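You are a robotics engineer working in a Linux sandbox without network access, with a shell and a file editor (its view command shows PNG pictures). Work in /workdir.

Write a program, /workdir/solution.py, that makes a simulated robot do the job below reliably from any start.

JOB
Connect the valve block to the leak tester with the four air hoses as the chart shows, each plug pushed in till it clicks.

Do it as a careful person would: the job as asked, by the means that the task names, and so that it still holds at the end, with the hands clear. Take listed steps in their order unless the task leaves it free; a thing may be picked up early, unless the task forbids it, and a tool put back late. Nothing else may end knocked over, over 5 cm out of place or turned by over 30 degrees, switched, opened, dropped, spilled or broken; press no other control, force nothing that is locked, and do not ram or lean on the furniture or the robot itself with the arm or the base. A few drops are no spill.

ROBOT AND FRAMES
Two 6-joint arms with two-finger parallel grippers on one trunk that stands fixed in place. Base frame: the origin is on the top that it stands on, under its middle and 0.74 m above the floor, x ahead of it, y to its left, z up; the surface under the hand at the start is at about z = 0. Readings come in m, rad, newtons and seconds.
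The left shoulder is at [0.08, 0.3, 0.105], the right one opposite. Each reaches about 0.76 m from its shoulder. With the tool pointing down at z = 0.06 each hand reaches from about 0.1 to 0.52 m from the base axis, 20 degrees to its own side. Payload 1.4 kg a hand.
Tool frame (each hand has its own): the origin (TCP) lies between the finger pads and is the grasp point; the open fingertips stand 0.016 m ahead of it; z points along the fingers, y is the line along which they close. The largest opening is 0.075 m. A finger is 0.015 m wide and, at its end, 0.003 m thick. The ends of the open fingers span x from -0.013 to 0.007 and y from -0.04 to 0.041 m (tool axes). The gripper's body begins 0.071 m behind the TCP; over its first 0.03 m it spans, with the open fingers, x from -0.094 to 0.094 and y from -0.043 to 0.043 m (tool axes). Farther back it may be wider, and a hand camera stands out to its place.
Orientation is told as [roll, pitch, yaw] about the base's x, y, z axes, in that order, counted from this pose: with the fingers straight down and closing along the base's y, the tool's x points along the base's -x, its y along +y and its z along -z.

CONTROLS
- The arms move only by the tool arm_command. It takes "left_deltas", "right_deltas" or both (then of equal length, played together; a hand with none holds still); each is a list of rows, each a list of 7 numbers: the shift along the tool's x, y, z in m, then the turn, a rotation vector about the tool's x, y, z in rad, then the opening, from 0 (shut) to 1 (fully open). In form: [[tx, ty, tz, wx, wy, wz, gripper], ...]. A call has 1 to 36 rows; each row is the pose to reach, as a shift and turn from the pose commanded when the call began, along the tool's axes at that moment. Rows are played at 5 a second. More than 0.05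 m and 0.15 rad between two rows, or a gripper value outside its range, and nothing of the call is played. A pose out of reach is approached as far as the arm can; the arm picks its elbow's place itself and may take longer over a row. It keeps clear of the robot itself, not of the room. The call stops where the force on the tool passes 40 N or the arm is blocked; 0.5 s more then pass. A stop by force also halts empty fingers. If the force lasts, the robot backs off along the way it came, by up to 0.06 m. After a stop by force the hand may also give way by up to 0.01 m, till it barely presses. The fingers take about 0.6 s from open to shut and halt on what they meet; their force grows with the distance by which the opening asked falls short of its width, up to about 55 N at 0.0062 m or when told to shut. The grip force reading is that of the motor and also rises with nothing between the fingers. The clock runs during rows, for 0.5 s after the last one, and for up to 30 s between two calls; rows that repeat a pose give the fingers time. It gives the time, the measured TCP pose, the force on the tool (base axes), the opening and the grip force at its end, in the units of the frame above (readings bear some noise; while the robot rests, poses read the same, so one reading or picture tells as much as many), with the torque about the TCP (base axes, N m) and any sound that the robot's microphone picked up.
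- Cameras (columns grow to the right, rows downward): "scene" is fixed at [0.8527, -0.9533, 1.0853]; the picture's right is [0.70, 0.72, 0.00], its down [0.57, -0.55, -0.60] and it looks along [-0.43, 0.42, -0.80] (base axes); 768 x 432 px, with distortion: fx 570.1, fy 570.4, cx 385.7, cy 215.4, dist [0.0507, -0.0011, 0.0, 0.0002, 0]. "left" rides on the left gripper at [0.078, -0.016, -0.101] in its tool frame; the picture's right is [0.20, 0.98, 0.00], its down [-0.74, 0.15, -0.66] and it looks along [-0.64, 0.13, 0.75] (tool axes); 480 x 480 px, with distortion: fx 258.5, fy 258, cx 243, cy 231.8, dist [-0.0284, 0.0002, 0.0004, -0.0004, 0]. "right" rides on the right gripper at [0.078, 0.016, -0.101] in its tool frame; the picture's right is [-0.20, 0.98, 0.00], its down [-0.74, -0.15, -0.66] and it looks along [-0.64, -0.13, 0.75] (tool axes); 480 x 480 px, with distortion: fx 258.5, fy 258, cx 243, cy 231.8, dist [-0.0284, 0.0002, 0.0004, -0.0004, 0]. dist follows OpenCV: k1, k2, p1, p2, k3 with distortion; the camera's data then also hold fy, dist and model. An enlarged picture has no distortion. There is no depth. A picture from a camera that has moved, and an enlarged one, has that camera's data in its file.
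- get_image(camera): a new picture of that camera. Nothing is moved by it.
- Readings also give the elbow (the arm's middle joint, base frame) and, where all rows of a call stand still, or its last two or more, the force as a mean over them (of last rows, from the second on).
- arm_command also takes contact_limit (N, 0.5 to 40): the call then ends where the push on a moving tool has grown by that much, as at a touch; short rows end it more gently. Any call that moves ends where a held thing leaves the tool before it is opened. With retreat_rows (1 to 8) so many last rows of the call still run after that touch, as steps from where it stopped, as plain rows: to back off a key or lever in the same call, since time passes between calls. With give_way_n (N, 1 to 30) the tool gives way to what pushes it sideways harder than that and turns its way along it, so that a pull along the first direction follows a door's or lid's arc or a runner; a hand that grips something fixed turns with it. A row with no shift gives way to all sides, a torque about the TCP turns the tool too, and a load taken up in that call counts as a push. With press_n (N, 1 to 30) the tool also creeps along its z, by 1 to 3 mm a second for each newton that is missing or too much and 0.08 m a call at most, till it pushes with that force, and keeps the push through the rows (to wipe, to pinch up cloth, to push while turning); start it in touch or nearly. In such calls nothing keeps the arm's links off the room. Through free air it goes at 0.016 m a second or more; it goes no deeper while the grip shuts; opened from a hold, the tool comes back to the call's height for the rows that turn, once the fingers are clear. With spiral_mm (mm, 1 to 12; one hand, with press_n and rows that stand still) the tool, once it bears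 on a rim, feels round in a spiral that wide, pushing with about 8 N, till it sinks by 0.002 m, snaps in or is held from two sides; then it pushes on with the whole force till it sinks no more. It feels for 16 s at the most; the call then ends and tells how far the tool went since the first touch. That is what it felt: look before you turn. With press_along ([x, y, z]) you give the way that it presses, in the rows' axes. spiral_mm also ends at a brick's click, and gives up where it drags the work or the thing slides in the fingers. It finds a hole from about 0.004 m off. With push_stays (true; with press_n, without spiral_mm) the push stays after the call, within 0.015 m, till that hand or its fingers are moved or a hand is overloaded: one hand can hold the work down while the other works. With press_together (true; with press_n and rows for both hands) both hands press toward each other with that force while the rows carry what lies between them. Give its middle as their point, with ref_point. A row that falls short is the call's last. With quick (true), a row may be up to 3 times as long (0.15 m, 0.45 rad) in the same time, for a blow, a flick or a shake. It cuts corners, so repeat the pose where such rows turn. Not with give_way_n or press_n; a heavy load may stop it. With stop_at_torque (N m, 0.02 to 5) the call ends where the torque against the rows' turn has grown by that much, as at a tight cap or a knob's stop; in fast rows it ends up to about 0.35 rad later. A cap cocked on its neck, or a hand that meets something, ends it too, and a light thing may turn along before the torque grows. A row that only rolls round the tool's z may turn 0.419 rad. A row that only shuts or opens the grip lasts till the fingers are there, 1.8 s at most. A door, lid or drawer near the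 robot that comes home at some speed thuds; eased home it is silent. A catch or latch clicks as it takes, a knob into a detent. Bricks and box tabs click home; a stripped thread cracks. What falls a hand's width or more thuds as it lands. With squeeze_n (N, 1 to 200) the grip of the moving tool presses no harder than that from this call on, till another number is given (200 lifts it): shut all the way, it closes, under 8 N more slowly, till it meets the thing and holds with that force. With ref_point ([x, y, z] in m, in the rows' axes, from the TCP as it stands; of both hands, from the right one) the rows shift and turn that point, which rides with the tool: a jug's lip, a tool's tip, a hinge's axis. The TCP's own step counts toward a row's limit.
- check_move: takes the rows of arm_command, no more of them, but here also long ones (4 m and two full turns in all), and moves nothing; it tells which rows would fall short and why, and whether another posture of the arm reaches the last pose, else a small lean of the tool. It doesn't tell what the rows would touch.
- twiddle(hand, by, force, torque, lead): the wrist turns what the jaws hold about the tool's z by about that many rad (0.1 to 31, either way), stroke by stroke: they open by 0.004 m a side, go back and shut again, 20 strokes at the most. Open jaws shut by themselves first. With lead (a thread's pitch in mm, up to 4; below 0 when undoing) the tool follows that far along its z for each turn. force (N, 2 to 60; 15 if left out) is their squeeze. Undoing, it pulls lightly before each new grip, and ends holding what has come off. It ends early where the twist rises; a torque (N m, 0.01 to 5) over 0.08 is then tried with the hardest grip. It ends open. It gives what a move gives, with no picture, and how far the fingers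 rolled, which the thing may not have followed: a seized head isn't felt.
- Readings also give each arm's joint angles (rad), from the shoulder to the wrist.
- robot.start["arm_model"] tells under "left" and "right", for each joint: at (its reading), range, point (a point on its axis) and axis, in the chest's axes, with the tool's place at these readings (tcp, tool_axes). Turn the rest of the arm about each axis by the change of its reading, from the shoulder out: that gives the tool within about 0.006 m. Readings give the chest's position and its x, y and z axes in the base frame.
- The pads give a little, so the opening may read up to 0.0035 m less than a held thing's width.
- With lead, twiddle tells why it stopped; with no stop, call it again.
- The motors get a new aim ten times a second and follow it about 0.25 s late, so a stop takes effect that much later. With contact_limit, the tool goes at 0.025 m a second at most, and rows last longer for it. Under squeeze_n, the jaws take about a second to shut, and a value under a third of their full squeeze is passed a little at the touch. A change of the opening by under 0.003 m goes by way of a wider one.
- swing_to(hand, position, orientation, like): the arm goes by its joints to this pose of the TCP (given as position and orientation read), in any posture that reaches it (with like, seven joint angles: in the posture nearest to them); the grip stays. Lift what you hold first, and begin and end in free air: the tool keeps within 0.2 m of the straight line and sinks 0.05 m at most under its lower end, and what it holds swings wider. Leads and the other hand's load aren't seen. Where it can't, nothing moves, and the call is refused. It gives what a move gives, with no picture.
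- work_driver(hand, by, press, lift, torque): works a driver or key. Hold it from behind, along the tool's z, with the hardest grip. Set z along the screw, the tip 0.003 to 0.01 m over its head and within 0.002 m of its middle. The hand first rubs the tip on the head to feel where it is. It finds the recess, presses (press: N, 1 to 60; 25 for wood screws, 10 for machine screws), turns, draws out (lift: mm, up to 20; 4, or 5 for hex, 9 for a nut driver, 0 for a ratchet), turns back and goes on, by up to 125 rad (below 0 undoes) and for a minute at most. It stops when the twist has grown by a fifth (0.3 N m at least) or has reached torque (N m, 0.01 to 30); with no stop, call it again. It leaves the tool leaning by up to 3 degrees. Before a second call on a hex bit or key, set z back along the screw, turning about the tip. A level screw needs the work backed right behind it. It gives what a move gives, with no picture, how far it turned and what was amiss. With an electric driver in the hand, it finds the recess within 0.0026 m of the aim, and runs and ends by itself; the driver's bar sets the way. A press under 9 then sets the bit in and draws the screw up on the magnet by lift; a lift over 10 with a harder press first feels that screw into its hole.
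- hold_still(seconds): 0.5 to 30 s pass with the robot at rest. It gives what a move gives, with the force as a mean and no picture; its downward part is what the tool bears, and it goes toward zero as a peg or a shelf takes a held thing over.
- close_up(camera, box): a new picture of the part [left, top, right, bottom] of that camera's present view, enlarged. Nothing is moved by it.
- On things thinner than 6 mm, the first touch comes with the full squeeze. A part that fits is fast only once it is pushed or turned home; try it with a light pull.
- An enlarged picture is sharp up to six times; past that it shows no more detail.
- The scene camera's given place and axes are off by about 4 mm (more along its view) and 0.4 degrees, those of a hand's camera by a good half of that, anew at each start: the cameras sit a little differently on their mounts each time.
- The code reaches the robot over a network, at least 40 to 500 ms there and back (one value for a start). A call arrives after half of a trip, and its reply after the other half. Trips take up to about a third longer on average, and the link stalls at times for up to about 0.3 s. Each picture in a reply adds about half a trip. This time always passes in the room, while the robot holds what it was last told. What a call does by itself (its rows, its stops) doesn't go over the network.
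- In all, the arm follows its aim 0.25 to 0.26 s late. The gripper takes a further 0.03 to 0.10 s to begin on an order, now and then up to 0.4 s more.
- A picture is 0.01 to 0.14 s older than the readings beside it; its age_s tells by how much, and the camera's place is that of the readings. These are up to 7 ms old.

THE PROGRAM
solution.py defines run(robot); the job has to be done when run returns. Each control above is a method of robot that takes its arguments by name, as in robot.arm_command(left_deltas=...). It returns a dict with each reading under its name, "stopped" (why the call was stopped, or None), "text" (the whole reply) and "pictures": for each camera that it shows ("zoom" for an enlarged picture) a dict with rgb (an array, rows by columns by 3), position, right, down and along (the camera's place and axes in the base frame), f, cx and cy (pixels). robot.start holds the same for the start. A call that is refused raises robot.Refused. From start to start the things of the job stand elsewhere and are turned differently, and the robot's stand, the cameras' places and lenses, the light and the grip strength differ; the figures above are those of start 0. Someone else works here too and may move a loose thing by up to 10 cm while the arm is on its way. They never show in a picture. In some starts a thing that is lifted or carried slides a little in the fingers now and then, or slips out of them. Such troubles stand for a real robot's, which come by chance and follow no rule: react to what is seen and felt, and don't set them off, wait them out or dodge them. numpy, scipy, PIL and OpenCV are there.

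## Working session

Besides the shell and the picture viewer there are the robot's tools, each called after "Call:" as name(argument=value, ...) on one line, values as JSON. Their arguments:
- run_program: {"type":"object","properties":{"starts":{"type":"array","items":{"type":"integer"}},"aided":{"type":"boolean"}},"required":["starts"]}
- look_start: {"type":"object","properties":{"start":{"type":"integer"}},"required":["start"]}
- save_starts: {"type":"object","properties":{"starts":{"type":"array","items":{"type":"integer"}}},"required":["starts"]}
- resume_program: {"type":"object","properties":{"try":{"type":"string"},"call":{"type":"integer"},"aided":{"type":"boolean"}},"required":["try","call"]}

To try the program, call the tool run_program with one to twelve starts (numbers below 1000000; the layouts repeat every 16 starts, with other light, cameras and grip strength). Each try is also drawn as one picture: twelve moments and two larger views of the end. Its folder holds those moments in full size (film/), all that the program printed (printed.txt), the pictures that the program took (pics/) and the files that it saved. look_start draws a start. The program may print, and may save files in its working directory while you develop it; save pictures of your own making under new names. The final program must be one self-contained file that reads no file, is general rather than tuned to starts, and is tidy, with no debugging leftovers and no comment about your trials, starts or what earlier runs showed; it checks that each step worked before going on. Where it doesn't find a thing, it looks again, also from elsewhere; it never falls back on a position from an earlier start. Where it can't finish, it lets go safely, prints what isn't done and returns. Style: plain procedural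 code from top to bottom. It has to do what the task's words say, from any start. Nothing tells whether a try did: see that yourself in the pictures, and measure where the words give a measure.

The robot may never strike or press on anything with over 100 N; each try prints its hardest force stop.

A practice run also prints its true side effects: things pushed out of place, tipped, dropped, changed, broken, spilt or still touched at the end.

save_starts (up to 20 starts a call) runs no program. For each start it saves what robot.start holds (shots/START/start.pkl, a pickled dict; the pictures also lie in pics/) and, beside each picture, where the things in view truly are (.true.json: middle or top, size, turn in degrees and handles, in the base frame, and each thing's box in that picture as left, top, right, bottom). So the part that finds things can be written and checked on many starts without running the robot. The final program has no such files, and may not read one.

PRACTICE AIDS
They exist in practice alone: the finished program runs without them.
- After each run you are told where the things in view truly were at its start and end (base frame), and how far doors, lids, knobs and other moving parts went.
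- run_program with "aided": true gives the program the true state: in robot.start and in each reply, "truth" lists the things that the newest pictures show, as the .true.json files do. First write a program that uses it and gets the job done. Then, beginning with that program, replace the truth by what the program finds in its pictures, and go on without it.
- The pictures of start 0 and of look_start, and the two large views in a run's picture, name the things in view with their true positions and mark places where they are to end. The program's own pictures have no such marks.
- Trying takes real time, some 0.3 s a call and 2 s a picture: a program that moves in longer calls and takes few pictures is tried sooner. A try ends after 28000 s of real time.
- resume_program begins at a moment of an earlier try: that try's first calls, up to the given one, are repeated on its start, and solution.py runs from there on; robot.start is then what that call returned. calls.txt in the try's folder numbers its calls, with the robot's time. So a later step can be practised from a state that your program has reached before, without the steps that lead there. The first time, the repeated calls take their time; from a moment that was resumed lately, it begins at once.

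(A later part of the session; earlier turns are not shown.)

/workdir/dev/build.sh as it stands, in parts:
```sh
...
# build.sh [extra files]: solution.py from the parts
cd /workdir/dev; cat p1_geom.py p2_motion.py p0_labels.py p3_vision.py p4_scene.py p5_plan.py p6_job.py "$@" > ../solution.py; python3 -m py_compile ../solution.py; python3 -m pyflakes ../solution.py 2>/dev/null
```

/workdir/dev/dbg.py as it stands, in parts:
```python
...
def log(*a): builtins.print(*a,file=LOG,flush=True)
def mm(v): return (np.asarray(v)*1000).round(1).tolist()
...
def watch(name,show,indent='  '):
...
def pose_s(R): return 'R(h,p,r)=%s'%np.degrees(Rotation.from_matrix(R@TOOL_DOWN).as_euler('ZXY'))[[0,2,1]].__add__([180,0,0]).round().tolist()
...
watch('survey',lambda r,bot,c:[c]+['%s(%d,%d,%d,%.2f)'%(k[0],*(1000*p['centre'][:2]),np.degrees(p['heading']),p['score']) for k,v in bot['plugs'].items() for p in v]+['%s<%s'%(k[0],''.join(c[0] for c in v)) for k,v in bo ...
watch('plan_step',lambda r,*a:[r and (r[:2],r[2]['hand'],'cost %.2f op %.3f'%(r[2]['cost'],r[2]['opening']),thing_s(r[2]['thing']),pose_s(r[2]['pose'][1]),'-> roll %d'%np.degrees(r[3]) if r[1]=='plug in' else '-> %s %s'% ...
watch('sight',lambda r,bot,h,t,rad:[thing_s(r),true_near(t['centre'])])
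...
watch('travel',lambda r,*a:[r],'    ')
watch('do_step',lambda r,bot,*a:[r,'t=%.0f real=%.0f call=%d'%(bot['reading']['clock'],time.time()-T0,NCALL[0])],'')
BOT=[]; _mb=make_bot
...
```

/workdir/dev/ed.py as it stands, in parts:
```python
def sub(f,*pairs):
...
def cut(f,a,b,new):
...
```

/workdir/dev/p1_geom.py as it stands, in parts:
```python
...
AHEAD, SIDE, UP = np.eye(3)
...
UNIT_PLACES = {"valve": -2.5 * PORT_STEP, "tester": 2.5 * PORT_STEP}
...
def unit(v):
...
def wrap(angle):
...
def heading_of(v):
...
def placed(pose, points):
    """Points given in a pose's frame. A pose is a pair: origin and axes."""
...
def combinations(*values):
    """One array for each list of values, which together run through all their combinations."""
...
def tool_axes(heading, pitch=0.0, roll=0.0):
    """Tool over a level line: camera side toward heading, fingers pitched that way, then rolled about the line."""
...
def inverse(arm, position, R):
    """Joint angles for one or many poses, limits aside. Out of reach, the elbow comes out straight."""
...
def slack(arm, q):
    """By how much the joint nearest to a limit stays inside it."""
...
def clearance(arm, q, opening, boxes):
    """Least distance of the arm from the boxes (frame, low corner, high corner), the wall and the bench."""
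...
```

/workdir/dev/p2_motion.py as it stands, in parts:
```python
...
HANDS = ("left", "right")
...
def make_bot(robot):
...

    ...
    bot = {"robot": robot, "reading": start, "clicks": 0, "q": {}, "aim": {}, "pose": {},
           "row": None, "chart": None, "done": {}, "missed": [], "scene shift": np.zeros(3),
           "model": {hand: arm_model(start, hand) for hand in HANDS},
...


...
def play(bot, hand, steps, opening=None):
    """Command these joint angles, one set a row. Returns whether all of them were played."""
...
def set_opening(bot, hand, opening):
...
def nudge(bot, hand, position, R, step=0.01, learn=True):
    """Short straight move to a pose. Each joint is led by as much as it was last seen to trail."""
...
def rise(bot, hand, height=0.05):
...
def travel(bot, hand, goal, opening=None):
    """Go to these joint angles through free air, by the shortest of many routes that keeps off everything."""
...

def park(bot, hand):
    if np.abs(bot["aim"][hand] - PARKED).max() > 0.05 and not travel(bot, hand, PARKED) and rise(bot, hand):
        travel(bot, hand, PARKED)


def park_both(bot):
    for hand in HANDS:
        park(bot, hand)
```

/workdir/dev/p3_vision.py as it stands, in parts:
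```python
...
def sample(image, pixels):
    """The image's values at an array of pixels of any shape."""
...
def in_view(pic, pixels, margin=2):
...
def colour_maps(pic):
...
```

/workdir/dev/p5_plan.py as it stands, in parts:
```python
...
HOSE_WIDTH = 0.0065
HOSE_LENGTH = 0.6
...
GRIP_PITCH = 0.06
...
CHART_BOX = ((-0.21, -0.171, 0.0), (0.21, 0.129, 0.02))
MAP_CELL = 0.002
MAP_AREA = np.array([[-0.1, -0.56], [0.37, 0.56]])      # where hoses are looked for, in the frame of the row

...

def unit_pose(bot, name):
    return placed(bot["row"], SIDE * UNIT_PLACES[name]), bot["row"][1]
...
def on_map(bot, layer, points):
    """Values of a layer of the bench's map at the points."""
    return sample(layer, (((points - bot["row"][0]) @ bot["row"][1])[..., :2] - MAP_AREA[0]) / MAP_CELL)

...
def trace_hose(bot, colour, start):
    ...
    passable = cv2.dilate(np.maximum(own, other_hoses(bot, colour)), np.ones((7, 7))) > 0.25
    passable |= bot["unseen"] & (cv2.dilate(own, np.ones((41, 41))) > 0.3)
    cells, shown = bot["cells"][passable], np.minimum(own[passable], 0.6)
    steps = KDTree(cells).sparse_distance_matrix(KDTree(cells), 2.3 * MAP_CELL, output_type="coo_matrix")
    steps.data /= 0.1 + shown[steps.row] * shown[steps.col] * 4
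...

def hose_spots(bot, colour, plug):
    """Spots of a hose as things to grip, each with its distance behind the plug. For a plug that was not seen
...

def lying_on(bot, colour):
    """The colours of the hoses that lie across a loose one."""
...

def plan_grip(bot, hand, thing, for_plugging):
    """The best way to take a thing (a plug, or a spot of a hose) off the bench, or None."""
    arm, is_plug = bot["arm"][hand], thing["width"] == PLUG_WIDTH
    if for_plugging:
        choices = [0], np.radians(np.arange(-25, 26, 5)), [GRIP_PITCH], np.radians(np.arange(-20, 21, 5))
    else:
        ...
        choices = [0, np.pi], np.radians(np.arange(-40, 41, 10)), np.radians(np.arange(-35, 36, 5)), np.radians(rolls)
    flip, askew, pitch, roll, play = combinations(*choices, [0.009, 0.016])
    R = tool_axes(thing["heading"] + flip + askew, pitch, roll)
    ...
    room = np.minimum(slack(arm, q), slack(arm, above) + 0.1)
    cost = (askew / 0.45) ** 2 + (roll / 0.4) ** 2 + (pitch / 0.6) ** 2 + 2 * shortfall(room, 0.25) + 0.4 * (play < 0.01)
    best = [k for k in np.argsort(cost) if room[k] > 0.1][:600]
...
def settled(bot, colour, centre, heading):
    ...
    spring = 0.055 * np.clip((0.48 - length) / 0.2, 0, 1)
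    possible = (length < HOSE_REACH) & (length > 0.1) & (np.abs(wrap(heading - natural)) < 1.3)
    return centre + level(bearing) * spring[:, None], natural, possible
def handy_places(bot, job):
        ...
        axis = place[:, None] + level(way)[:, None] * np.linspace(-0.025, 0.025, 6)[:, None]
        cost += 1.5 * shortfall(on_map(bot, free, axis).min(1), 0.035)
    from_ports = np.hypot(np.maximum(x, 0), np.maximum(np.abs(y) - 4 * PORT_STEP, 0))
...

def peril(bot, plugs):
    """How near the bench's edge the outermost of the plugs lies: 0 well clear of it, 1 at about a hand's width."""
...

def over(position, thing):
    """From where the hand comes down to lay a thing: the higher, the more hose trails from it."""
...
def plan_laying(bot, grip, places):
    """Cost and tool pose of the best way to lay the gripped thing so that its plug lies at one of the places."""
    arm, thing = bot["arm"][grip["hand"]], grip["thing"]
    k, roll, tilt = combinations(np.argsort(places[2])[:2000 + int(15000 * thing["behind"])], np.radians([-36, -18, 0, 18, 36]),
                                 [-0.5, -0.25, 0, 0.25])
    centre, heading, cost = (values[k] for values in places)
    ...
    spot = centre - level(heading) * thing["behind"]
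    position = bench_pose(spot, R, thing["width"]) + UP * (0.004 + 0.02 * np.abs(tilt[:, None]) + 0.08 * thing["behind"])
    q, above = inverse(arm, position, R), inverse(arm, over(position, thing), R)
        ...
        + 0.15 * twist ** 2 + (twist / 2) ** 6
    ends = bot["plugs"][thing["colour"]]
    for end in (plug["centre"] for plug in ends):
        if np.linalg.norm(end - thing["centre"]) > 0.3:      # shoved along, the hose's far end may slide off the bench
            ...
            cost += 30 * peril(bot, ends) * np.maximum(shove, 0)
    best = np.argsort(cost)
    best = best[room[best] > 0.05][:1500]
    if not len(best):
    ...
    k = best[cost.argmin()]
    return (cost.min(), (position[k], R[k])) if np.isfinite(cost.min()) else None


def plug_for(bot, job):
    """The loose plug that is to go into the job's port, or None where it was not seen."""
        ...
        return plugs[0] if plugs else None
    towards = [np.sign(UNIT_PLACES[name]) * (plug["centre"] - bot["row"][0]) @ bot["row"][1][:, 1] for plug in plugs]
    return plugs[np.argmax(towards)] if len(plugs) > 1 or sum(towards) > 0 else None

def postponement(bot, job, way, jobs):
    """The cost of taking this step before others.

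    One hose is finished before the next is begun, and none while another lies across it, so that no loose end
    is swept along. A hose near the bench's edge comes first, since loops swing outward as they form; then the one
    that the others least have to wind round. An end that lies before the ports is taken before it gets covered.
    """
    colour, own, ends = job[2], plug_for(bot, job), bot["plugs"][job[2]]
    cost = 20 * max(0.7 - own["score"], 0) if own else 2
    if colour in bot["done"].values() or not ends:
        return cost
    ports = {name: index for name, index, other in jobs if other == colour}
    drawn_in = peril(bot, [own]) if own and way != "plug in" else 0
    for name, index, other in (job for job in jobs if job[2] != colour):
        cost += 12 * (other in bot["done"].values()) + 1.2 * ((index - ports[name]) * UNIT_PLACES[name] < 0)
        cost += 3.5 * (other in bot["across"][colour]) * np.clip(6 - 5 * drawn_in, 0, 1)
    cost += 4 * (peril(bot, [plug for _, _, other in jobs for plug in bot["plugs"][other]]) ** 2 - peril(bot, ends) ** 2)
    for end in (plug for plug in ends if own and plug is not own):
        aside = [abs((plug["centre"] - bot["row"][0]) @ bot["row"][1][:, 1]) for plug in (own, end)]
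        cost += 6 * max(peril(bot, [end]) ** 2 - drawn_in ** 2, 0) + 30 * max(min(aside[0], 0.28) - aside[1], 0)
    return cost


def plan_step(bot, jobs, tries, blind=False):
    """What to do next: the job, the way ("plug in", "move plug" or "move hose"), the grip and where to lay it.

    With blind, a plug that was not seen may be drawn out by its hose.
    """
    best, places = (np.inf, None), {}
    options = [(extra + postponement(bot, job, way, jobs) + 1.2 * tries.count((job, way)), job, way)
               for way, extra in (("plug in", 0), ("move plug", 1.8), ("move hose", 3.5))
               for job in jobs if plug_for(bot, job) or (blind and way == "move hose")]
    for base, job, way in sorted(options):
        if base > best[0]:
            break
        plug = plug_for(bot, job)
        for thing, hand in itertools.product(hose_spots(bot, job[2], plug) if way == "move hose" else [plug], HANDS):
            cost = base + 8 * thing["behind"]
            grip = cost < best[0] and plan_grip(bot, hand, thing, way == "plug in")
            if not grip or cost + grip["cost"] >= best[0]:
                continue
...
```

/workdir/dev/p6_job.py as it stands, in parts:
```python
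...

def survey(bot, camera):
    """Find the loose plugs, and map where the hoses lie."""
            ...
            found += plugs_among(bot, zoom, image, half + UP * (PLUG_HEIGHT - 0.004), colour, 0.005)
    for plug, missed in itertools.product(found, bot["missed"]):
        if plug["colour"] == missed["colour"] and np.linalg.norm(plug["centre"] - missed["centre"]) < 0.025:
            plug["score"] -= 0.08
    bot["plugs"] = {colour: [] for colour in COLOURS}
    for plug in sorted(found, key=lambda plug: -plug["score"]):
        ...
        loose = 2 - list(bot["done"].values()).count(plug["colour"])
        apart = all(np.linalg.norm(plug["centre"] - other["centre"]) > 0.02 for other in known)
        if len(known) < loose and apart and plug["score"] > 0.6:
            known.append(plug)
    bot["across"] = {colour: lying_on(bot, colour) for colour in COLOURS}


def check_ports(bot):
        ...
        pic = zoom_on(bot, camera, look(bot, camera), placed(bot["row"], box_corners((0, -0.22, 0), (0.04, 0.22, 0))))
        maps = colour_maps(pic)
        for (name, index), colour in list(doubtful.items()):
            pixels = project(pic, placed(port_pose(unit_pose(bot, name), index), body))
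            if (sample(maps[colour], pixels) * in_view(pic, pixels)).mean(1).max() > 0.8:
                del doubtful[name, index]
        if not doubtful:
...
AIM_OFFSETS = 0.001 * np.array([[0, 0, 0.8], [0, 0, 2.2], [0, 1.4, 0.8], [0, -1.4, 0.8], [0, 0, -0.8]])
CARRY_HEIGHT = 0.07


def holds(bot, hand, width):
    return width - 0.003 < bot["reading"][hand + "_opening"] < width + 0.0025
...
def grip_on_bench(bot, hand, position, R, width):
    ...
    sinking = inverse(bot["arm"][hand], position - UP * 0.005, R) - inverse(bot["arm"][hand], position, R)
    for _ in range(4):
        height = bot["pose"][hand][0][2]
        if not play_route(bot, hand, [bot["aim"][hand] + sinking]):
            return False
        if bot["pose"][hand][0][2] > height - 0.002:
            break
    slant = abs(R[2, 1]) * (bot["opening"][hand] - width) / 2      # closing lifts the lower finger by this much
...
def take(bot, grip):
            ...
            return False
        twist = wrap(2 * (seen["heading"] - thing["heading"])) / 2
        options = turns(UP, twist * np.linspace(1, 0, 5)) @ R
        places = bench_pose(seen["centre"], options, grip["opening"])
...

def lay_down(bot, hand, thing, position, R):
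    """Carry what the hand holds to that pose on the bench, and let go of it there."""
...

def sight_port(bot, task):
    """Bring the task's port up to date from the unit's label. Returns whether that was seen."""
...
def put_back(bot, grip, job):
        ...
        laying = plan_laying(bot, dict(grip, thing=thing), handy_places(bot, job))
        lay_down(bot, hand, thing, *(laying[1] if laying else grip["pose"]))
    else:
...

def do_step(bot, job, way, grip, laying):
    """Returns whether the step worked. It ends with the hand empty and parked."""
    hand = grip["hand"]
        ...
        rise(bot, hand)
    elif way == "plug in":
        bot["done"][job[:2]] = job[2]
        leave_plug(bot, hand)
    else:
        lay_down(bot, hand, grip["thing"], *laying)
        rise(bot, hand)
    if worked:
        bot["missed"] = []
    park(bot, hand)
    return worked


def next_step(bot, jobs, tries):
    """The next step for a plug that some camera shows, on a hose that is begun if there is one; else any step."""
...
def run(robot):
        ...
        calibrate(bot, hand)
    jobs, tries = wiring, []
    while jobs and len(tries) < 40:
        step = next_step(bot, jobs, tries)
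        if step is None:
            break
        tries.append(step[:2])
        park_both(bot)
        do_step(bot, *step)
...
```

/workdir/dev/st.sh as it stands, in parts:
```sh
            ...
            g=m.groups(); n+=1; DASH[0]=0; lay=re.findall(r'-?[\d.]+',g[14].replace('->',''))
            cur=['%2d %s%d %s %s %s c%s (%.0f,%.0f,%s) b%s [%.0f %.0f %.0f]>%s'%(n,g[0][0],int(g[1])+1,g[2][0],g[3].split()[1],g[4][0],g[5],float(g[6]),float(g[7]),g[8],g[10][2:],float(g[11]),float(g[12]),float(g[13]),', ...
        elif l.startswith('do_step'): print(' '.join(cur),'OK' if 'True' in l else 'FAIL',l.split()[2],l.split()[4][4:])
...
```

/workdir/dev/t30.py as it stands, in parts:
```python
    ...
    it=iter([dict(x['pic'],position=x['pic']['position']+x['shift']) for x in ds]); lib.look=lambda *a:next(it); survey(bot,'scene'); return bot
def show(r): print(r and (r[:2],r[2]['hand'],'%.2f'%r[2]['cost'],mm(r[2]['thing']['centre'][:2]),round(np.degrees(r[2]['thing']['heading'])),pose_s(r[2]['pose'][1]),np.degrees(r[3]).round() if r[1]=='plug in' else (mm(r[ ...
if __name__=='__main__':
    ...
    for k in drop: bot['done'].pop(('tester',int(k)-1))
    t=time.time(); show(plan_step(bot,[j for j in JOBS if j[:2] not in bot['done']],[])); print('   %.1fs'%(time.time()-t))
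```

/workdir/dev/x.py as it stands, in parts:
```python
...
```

View /workdir/view/a.png

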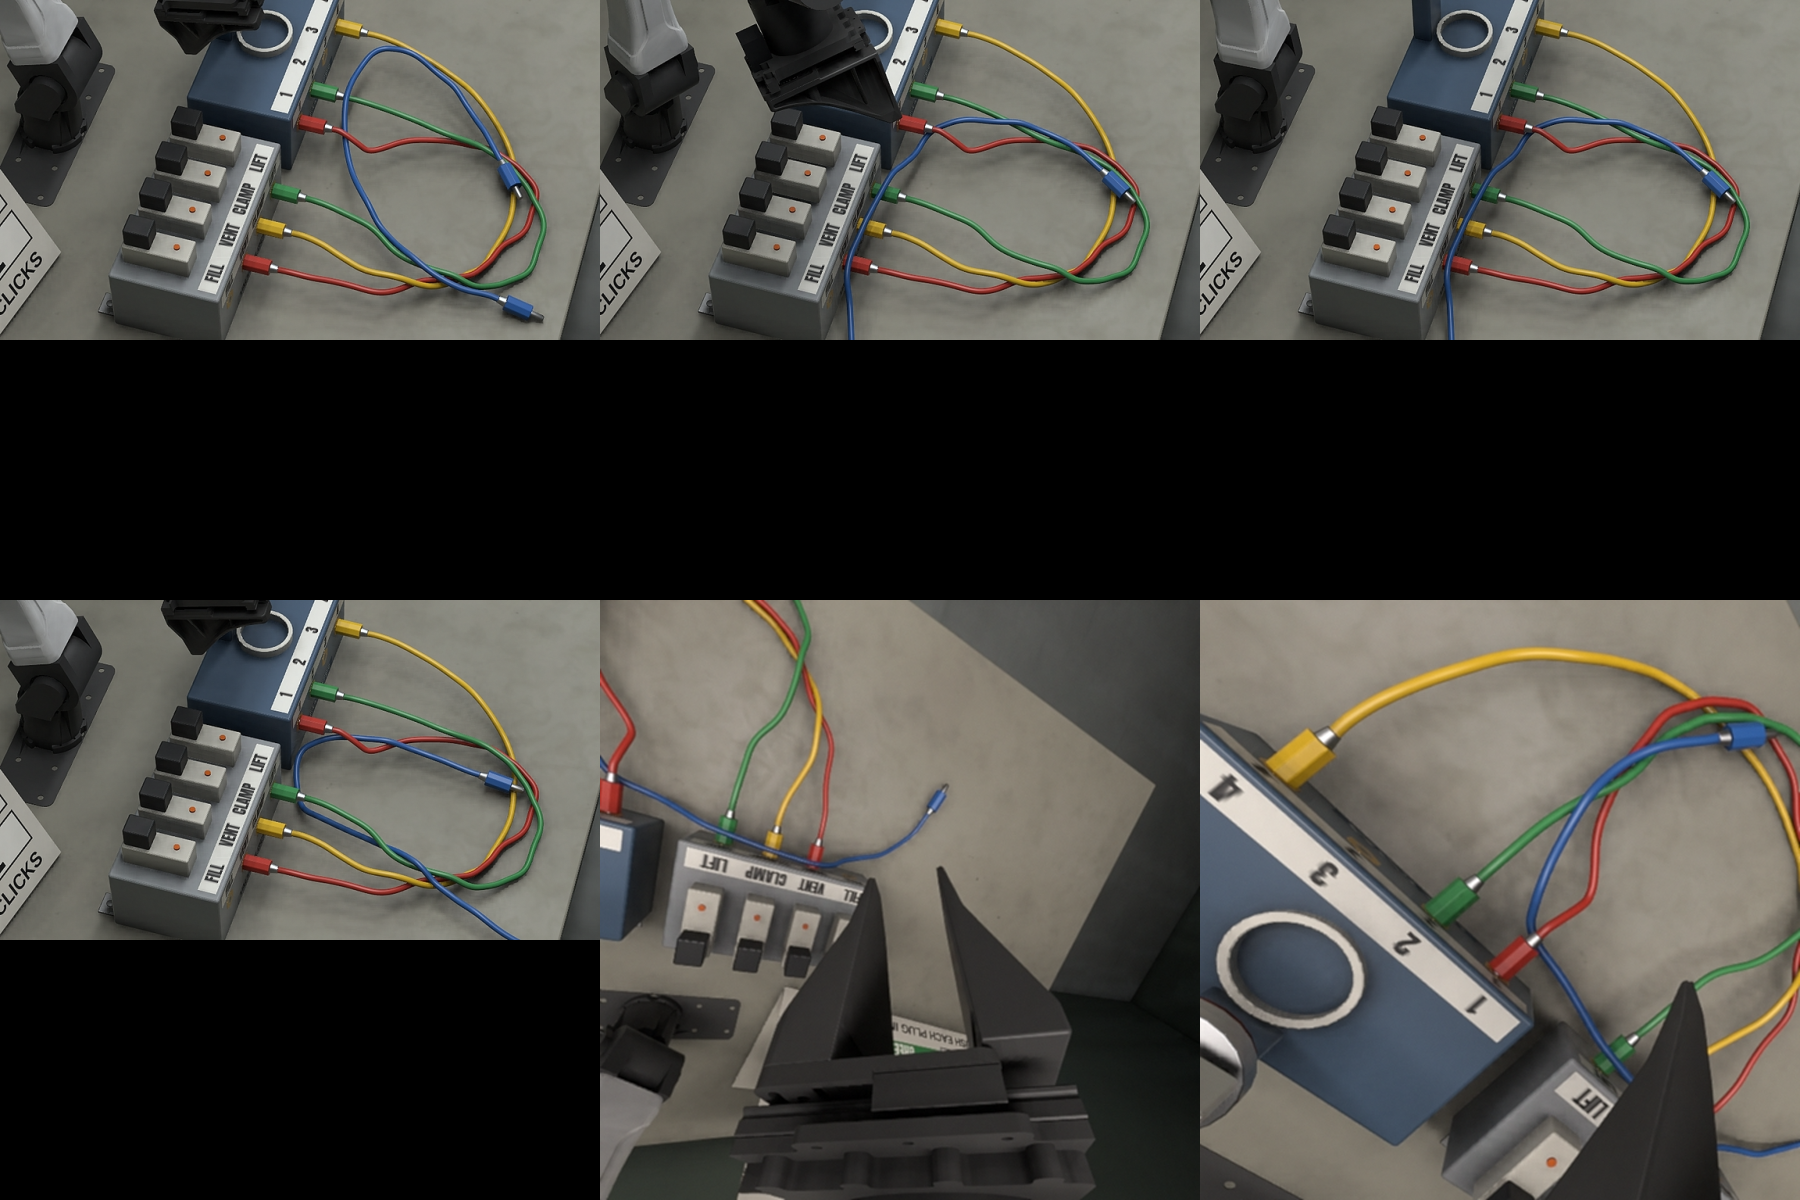

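```bash
cd /workdir/dev && cat > fix2.py <<'P'
from ed import *
sub('p2_motion.py',('''"row": None, "chart": None, "done": {}, "missed": [], "scene shift": np.zeros(3),''',
 '''"row": None, "chart": None, "scene shift": np.zeros(3),
           "done": {}, "tries": [], "moved": None, "failed": [], "missed": [], "reversed": [],'''))
sub('p5_plan.py',
('''def unit_pose(bot, name):''','''def from_row(bot, points):
    """How far the points lie in front of the ports, and how far to the left of the row's middle."""
    local = (points - bot["row"][0]) @ bot["row"][1]
    return local[..., 0], local[..., 1]


def unit_pose(bot, name):'''),
('''    return sample(layer, (((points - bot["row"][0]) @ bot["row"][1])[..., :2] - MAP_AREA[0]) / MAP_CELL)''',
 '''    return sample(layer, (np.stack(from_row(bot, points), -1) - MAP_AREA[0]) / MAP_CELL)'''),
('''    passable |= bot["unseen"] & (cv2.dilate(own, np.ones((41, 41))) > 0.3)
''','''    passable |= bot["unseen"] & (cv2.dilate(own, np.ones((41, 41))) > 0.3)
'''),
('''    cells, shown = bot["cells"][passable], np.minimum(own[passable], 0.6)
''','''    cells, shown = bot["cells"][passable], np.minimum(own[passable], 0.6)
'''))
cut('p5_plan.py','def hose_spots','def lying_on','''def spots_along(bot, colour, start):
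    """Spots at which a hose can be gripped, as things that point to start and lie so far behind it."""
    points, spots = trace_hose(bot, colour, start), []
    for k in range(2, len(points) - 2, 2):
        if from_row(bot, points[k])[0] < BENCH_EDGE - 0.015 and on_map(bot, bot["map"][colour], points[k]) > 0.3:
            spots.append({"centre": points[k], "heading": heading_of(points[k - 2] - points[k + 2]), "colour": colour,
                          "width": HOSE_WIDTH, "behind": 0.01 * k + np.linalg.norm(points[0] - start)})
    return spots


def spots_behind(bot, colour, plug):
    """Spots of a hose behind its plug. For a plug that was not seen (None), they are found from the other end."""
    ends = [end["centre"] for end in [plug] + bot["plugs"][colour] if end] + [fastened_at(bot, colour)]
    spots = [] if ends[0] is None else spots_along(bot, colour, ends[0])
    if not plug:
        spots = [dict(spot, heading=spot["heading"] + np.pi, behind=max(HOSE_LENGTH - spot["behind"], 0.04))
                 for spot in spots[::-1]]
    return [spot for spot in spots if 0.035 < spot["behind"] < 0.42]


def spots_at_edge(bot, colour, plug):
    """Spots of a hose just inside the bench's edge, if its end seems to hang over that."""
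    if plug and plug["score"] > 0.75 and from_row(bot, plug["centre"])[0] < BENCH_EDGE + 0.03:
        return []
    at_edge = (np.abs(from_row(bot, bot["cells"])[0] - (BENCH_EDGE - 0.014)) < 0.007) & (bot["map"][colour] > 0.4)
    if at_edge.sum() < 5:
        return []
    return [spot for spot in spots_along(bot, colour, bot["cells"][at_edge][at_edge.sum() // 2])
            if spot["behind"] < 0.15 and np.cos(spot["heading"] - heading_of(bot["row"][1][:, 0])) > -0.3]


''')
sub('p5_plan.py',
('''def plan_grip(bot, hand, thing, for_plugging):''','''def plan_grip(bot, hand, thing, way):'''),
('''    if for_plugging:
''','''    if way == "plug in":
'''),
('''combinations(*choices, [0.009, 0.016])''','''combinations(*choices, [0.016, 0.028] if way == "haul" else [0.009, 0.016])'''),
(''' + 2 * shortfall(room, 0.25) + 0.4 * (play < 0.01)''',''' + 2 * shortfall(room, 0.25) \\
        + 0.4 * (play < play.max())'''),
('(length > 0.1)','(length > 0.28)'),
('cost += 1.5 * shortfall(on_map(bot, free','cost += 2.5 * shortfall(on_map(bot, free'))
cut('p5_plan.py','def peril','def over','''def peril(ahead):
    """How near the bench's edge things lie, at the most: 0 well clear of it, 1 at about a hand's width."""
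    return np.clip((np.max(ahead, initial=0) - 0.16) / 0.08, 0, 1.5)


def hose_peril(bot, colour):
    """The peril of a whole hose. It is greatest before the ports, where loops swing outward as they form."""
    ahead, aside = from_row(bot, bot["cells"][bot["map"][colour] > 0.5])
    return peril((ahead - 0.5 * np.maximum(np.abs(aside) - 0.22, 0))[ahead < BENCH_EDGE - 0.007])


''')
cut('p5_plan.py','    ends = bot["plugs"][thing["colour"]]\n','    best = np.argsort(cost)\n    best = best[room','''    cost += 20 * np.maximum(-0.05 - from_row(bot, spot)[0], 0)      # the hose would be drawn across the units
    for end in (plug["centre"] for plug in bot["plugs"][thing["colour"]]):
        before, after = np.linalg.norm(end - thing["centre"]), np.linalg.norm(end - spot, axis=1)
        if before > 0.3:      # the hose's far end may be shoved off the bench, or dragged before the ports
            (ahead, aside), dragged = from_row(bot, end), np.maximum(after - max(before, 0.58 - thing["behind"]), 0)
            cost += 30 * peril(ahead) * np.maximum(before - after, 0)
            cost += 15 * np.clip(0.27 + dragged - abs(aside), 0, dragged)
''')
sub('p5_plan.py',
('''"""Cost and tool pose of the best way to lay the gripped thing so''','''"""Cost and tool poses of the best way to lay the gripped thing so'''),
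('''    k, roll, tilt = combinations(np.argsort(places[2])[:2000 + int(15000 * thing["behind"])], np.radians([-36, -18, 0, 18, 36]),
                                 [-0.5, -0.25, 0, 0.25])''','''    k, roll, tilt = combinations(np.argsort(places[2])[:2000 + int(15000 * thing["behind"])],
                                 np.radians([-36, -18, 0, 18, 36]), [-0.5, -0.25, 0, 0.25])'''),
('''    position = bench_pose(spot, R, thing["width"]) + UP * (0.004 + 0.02 * np.abs(tilt[:, None]) + 0.08 * thing["behind"])''',
 '''    height = 0.004 + 0.02 * np.abs(tilt[:, None]) + 0.08 * thing["behind"]
    position = bench_pose(spot, R, thing["width"]) + UP * height'''),
('''    return (cost.min(), (position[k], R[k])) if np.isfinite(cost.min()) else None


def plug_for''','''    return (cost.min(), [(over(position[k], thing), R[k]), (position[k], R[k])]) if np.isfinite(cost.min()) else None


def plan_hauling(bot, grip, name):
    """Cost and tool poses for drawing a hanging end onto the bench: up over the ports, then aside toward a unit."""
    arm, thing, axes = bot["arm"][grip["hand"]], grip["thing"], bot["row"][1]
    anchor = fastened_at(bot, thing["colour"])
    if anchor is None:
        anchor = placed(bot["row"], [0.05, from_row(bot, thing["centre"])[1], 0])
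    leash, side = min(0.93 * np.linalg.norm(thing["centre"] - anchor), 0.25), np.sign(UNIT_PLACES[name])
    swing, pitch, roll = combinations(*[np.radians(np.arange(-60, 61, 15))] * 3)
    R = tool_axes(heading_of(grip["pose"][1][:, 0]) + swing, pitch, roll)
    total, poses = 0, []
    for way in ([0.15, 0, 1], [0.3, 0.9 * side, 0.3], [0.3, side, 0.15]):
        position = anchor + axes @ unit(way) * leash
        q = inverse(arm, position, R)
        room, clear = slack(arm, q), clearance(arm, q, RELEASE_OPENING, obstacles(bot))
        cost = swing ** 2 + (pitch - grip["pitch"]) ** 2 + roll ** 2 + shortfall(room, 0.3) + shortfall(clear, 0.03)
        cost[(room < 0.05) | (clear < 0.008)] = np.inf
        total, poses = total + cost.min(), poses + [(position, R[cost.argmin()])]
    return (total, poses) if np.isfinite(total) else None


def plug_for'''),
('''(plug["centre"] - bot["row"][0]) @ bot["row"][1][:, 1] for plug in plugs]''','''from_row(bot, plug["centre"])[1] for plug in plugs]'''))
s=open('p5_plan.py').read(); s=s[:s.index('def postponement')]+'''def postponement(bot, job, way, jobs):
    """The cost of taking this step before others.

    An end that was laid ready is plugged in next. One hose is finished before the next is begun, and none while
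    another lies across it, so that no loose end is swept along. A hose near the bench's edge comes first; then the
    one that the others least have to wind round. Of its two ends, that near the edge or before the ports is first.
    """
    colour, own, ends = job[2], plug_for(bot, job), bot["plugs"][job[2]]
    cost = (20 * max(0.7 - own["score"], 0) if own else 2) + 1.2 * bot["tries"].count((job, way))
    if bot["moved"]:
        cost += 3 * (job != bot["moved"]) + 3 * (colour != bot["moved"][2])
    if colour in bot["done"].values() or not ends:
        return cost
    ports = {name: index for name, index, other in jobs if other == colour}
    for name, index, other in (job for job in jobs if job[2] != colour):
        cost += 12 * (other in bot["done"].values()) + 1.2 * ((index - ports[name]) * UNIT_PLACES[name] < 0)
        cost += 3.5 * (other in bot["across"][colour])
    cost += min(4 * (max(bot["peril"][other] for _, _, other in jobs) ** 2 - bot["peril"][colour] ** 2), 6)
    for end in (plug for plug in ends if own and plug is not own):
        ahead, aside = from_row(bot, np.array([own["centre"], end["centre"]]))
        cost += 6 * max(peril(ahead[1]) ** 2 - peril(ahead[0]) ** 2 * (way != "plug in"), 0)
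        cost += 30 * max(min(abs(aside[0]), 0.28) - abs(aside[1]), 0)
    return cost


def things_to_grip(bot, job, way):
    plug = plug_for(bot, job)
    if way == "haul":
        return spots_at_edge(bot, job[2], plug)
    if way == "move hose":
        return spots_behind(bot, job[2], plug)
    return [plug] if plug and from_row(bot, plug["centre"])[0] < BENCH_EDGE - 0.01 else []


def plan_step(bot, jobs, steps):
    """The best of the steps, each a job and one of WAYS, with the grip and what follows it; or None."""
    best, places = (np.inf, None), {}
    for base, job, way in sorted((WAYS[way] + postponement(bot, job, way, jobs), job, way) for job, way in steps):
        if base > best[0]:
            break
        for thing, hand in itertools.product(things_to_grip(bot, job, way), HANDS):
            cost = base + 8 * thing["behind"] + 0.5 * bot["failed"].count((job, hand))
            grip = cost < best[0] and plan_grip(bot, hand, thing, way)
            if not grip or cost + grip["cost"] >= best[0]:
                continue
            if way == "plug in":
                then = plan_plugging(bot, hand, *job[:2], GRIP_PITCH)
            elif way == "haul":
                then = plan_hauling(bot, grip, job[0])
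            else:
                places[job] = places.get(job) or handy_places(bot, job)
                then = plan_laying(bot, grip, places[job])
            if then and cost + grip["cost"] + then[0] / 2 < best[0]:
                best = (cost + grip["cost"] + then[0] / 2, (job, way, grip, then[1]))
    return best[1]


'''
s=s.replace('''MAP_CELL = 0.002
''','''WAYS = {"plug in": 0, "move plug": 1.8, "move hose": 3.5, "haul": 0}      # to get on with a job, and their costs
MAP_CELL = 0.002
''')
open('p5_plan.py','w').write(s)

sub('p6_job.py',
('''    for plug, missed in itertools.product(found, bot["missed"]):
        if plug["colour"] == missed["colour"] and np.linalg.norm(plug["centre"] - missed["centre"]) < 0.025:
            plug["score"] -= 0.08
''','''    for plug in found:      # a hand's camera, which has had a closer look, knows better
        plug["score"] -= 0.12 * sum(same_plug(plug, missed) for missed in bot["missed"])
        plug.update(next((seen for seen in bot["reversed"][::-1] if same_plug(plug, seen)), {}))
'''),
('''def survey(bot, camera):''','''def same_plug(plug, other):
    return plug["colour"] == other["colour"] and np.linalg.norm(plug["centre"] - other["centre"]) < 0.025


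def survey(bot, camera):'''),
('''        apart = all(np.linalg.norm(plug["centre"] - other["centre"]) > 0.02 for other in known)
        if len(known) < loose and apart and plug["score"] > 0.6:''','''        if len(known) < loose and plug["score"] > 0.6 and not any(same_plug(plug, other) for other in known):'''),
('''    bot["across"] = {colour: lying_on(bot, colour) for colour in COLOURS}
''','''    bot["across"] = {colour: lying_on(bot, colour) for colour in COLOURS}
    bot["peril"] = {colour: hose_peril(bot, colour) for colour in COLOURS}
'''),
('''        maps = colour_maps(pic)
''','''        maps = colour_maps(pic)
        any_hose = cv2.dilate(np.max(list(maps.values()), axis=0), np.ones((3, 3)))      # one may lie across a plug
'''),
('''            if (sample(maps[colour], pixels) * in_view(pic, pixels)).mean(1).max() > 0.8:
''','''            own, covered = [(sample(image, pixels) * in_view(pic, pixels)).mean(1) for image in (maps[colour], any_hose)]
            if np.any((own > 0.35) & (covered > 0.8)):
'''),
('''    for _ in range(4):
        height = bot["pose"]''','''    for _ in range(6):
        height = bot["pose"]'''),
('''        if bot["pose"][hand][0][2] > height - 0.002:
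''','''        if bot["pose"][hand][0][2] > height - 0.002 and bot["reading"][hand + "_force"][2] > 3.5:
'''),
('''        twist = wrap(2 * (seen["heading"] - thing["heading"])) / 2
''','''        twist = wrap(seen["heading"] - thing["heading"])
        if abs(twist) > np.pi / 2 and radius == 0.05 and seen["score"] > 0.8:
            bot["reversed"].append(seen)
            return False
        twist = wrap(2 * twist) / 2
'''))
cut('p6_job.py','def lay_down','def sight_port','''def lay_down(bot, hand, width, poses):
    """Carry what the hand holds through the poses, and let go of it at the last."""
    position, R = poses[-1]
    carried = rise(bot, hand, CARRY_HEIGHT) and all(
        holds(bot, hand, width) and travel(bot, hand, inverse(bot["arm"][hand], *pose)) for pose in poses[:-1])
    if carried and holds(bot, hand, width) and nudge(bot, hand, position + UP * 0.012, R, 0.015):
        nudge(bot, hand, position, R, 0.005, learn=False)
    set_opening(bot, hand, width + 0.012)


''')
sub('p6_job.py',
('''        lay_down(bot, hand, thing, *(laying[1] if laying else grip["pose"]))''',
 '''        position, R = grip["pose"]
        lay_down(bot, hand, width, laying[1] if laying else [(over(position, thing), R), (position, R)])'''),
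('''def do_step(bot, job, way, grip, laying):
    """Returns whether the step worked. It ends with the hand empty and parked."""''','''def do_step(bot, job, way, grip, poses):
    """Carry out a step and note how it went. It ends with the hand empty and parked."""'''),
('''lay_down(bot, hand, grip["thing"], *laying)''','''lay_down(bot, hand, grip["thing"]["width"], poses)'''),
('''    if worked:
        bot["missed"] = []
    park(bot, hand)
    return worked
''','''    park(bot, hand)
    bot["tries"].append((job, way))
    if worked:
        bot.update(moved=None if way == "plug in" else job, failed=[], missed=[], reversed=[])
    else:
        bot["failed"].append((job, hand))
'''))
cut('p6_job.py','def next_step','def run','''def next_step(bot, jobs):
    """First a hanging end is hauled in; then comes a plug that some camera shows, on a hose that is begun if there
    is one. Where that leads nowhere, any hose may be moved, also one whose plug is not seen."""
    begun = [job for job in jobs if job[2] in bot["done"].values()]
    hopeful = [job for job in jobs if sum(bot["failed"].count((job, hand)) for hand in HANDS) < 4]
    for camera in viewpoints(bot):
        survey(bot, camera)
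        step = plan_step(bot, jobs, [(job, "haul") for job in hopeful]) or plan_step(
            bot, jobs, [(job, way) for job in begun or jobs if job in hopeful and plug_for(bot, job) for way in WAYS])
        if step:
            return step
    survey(bot, "scene")
    bot["failed"] = []
    return plan_step(bot, jobs, itertools.product(jobs, WAYS))


''')
sub('p6_job.py',('''    jobs, tries = wiring, []
    while jobs and len(tries) < 40:
        step = next_step(bot, jobs, tries)
        if step is None:
            break
        tries.append(step[:2])
''','''    jobs = wiring
    while jobs and len(bot["tries"]) < MOST_STEPS and bot["reading"]["clock"] < MOST_SECONDS:
        step = next_step(bot, jobs)
        if step is None:
            break
'''),('''CARRY_HEIGHT = 0.07
''','''CARRY_HEIGHT = 0.07
MOST_STEPS = 60
MOST_SECONDS = 6000
'''))
sub('dbg.py',("'-> %s %s'%(mm(r[3][0]),pose_s(r[3][1]))","'-> %s %s'%(mm(r[3][-1][0]),pose_s(r[3][-1][1]))"),
("watch('do_step',lambda r,bot,*a:[r,","watch('do_step',lambda r,bot,*a:[not bot['failed'],"),
("watch('plan_step',lambda r,*a:[r and (","_plan=plan_step\ndef plan_step(*a):\n    r=_plan(*a)\n    if r: log('plan_step',*PS(r))\n    return r\nPS=(lambda r,*a:[r and ("),
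("""pose_s(r[3][-1][1])))],'')""","""pose_s(r[3][-1][1])))])"""))
sub('t30.py',("(mm(r[3][0]),pose_s(r[3][1]))","[(mm(p[0]),pose_s(p[1])) for p in r[3]]"),
("show(plan_step(bot,[j for j in JOBS if j[:2] not in bot['done']],[]))","show(replan(bot))"),
("def show(r)","def replan(bot):\n    lib.viewpoints=lambda b:['scene']; keep=lib.survey; lib.survey=lambda *a:None\n    r=next_step(bot,[j for j in JOBS if j[:2] not in bot['done']]); lib.survey=keep; return r\ndef show(r)"))
sub('st.sh',("g[3].split()[1]","g[3].split()[-1]"))
P
python3 fix2.py && ./build.sh dbg.py x.py; awk 'length>120{print FILENAME":"FNR}' p?_*.py; python3 t30.py 020_start44:9 020_start56:10 020_start59:5 020_start59:10 020_start59:15 020_start59:1 020_start63:1 020_start63:3
```

```text
p4_scene.py:27
p6_job.py:116
p6_job.py:242
((('tester', 1, 'green'), 'haul'), 'right', '0.35', [572.6, -292.8], -26, [154.0, -20.0, 0.0], [([399.1, -346.6, 241.9], [154.0, -30.0, 0.0]), ([429.1, -166.5, 105.0], [154.0, -15.0, 0.0]), ([425.7, -157.8, 73.3], [154.0, -15.0, 0.0])])
   1.1s
((('tester', 2, 'blue'), 'haul'), 'right', '1.93', [609.6, -343.6], 37, [197.0, -25.0, -5.0], [([408.6, -342.8, 263.2], [199.0, -30.0, -15.0]), ([443.2, -143.4, 111.5], [199.0, -30.0, 0.0]), ([439.5, -133.8, 76.4], [199.0, -30.0, 0.0])])
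   0.9s
((('valve', 1, 'red'), 'haul'), 'right', '1.34', [600.1, -198.9], -18, [172.0, -30.0, 10.0], [([399.4, -199.1, 263.0], [166.0, -30.0, 15.0]), ([433.4, -398.5, 111.5], [166.0, -30.0, 0.0]), ([429.6, -408.1, 76.3], [166.0, -15.0, 0.0])])
   1.4s
((('valve', 1, 'red'), 'haul'), 'right', '0.34', [571.7, -251.0], 3, [183.0, -20.0, 0.0], [([395.6, -251.1, 237.2], [183.0, -30.0, 0.0]), ([425.6, -426.9, 103.6], [183.0, -15.0, 0.0]), ([422.3, -435.4, 72.6], [183.0, -15.0, 0.0])])
   1.2s
((('valve', 1, 'red'), 'haul'), 'right', '0.53', [578.2, -339.6], -24, [156.0, -25.0, 0.0], [([398.9, -251.1, 259.1], [156.0, -30.0, 15.0]), ([432.2, -446.9, 110.3], [156.0, -30.0, 0.0]), ([428.6, -456.3, 75.8], [156.0, -30.0, 0.0])])
   1.3s
((('valve', 3, 'green'), 'plug in'), 'right', '0.10', [485.9, -570.1], 261, [256.0, 3.0, -5.0], np.float64(-10.0))
   1.4s
((('valve', 3, 'green'), 'plug in'), 'right', '0.59', [505.3, -621.8], 259, [249.0, 3.0, -15.0], np.float64(-7.0))
   0.2s
((('tester', 1, 'green'), 'move plug'), 'right', '1.75', [536.4, -59.1], 86, [86.0, 30.0, 10.0], [([520.7, -222.3, 69.9], [80.0, 30.0, 0.0]), ([520.7, -222.3, 19.9], [80.0, 30.0, 0.0])])
   1.4s
```

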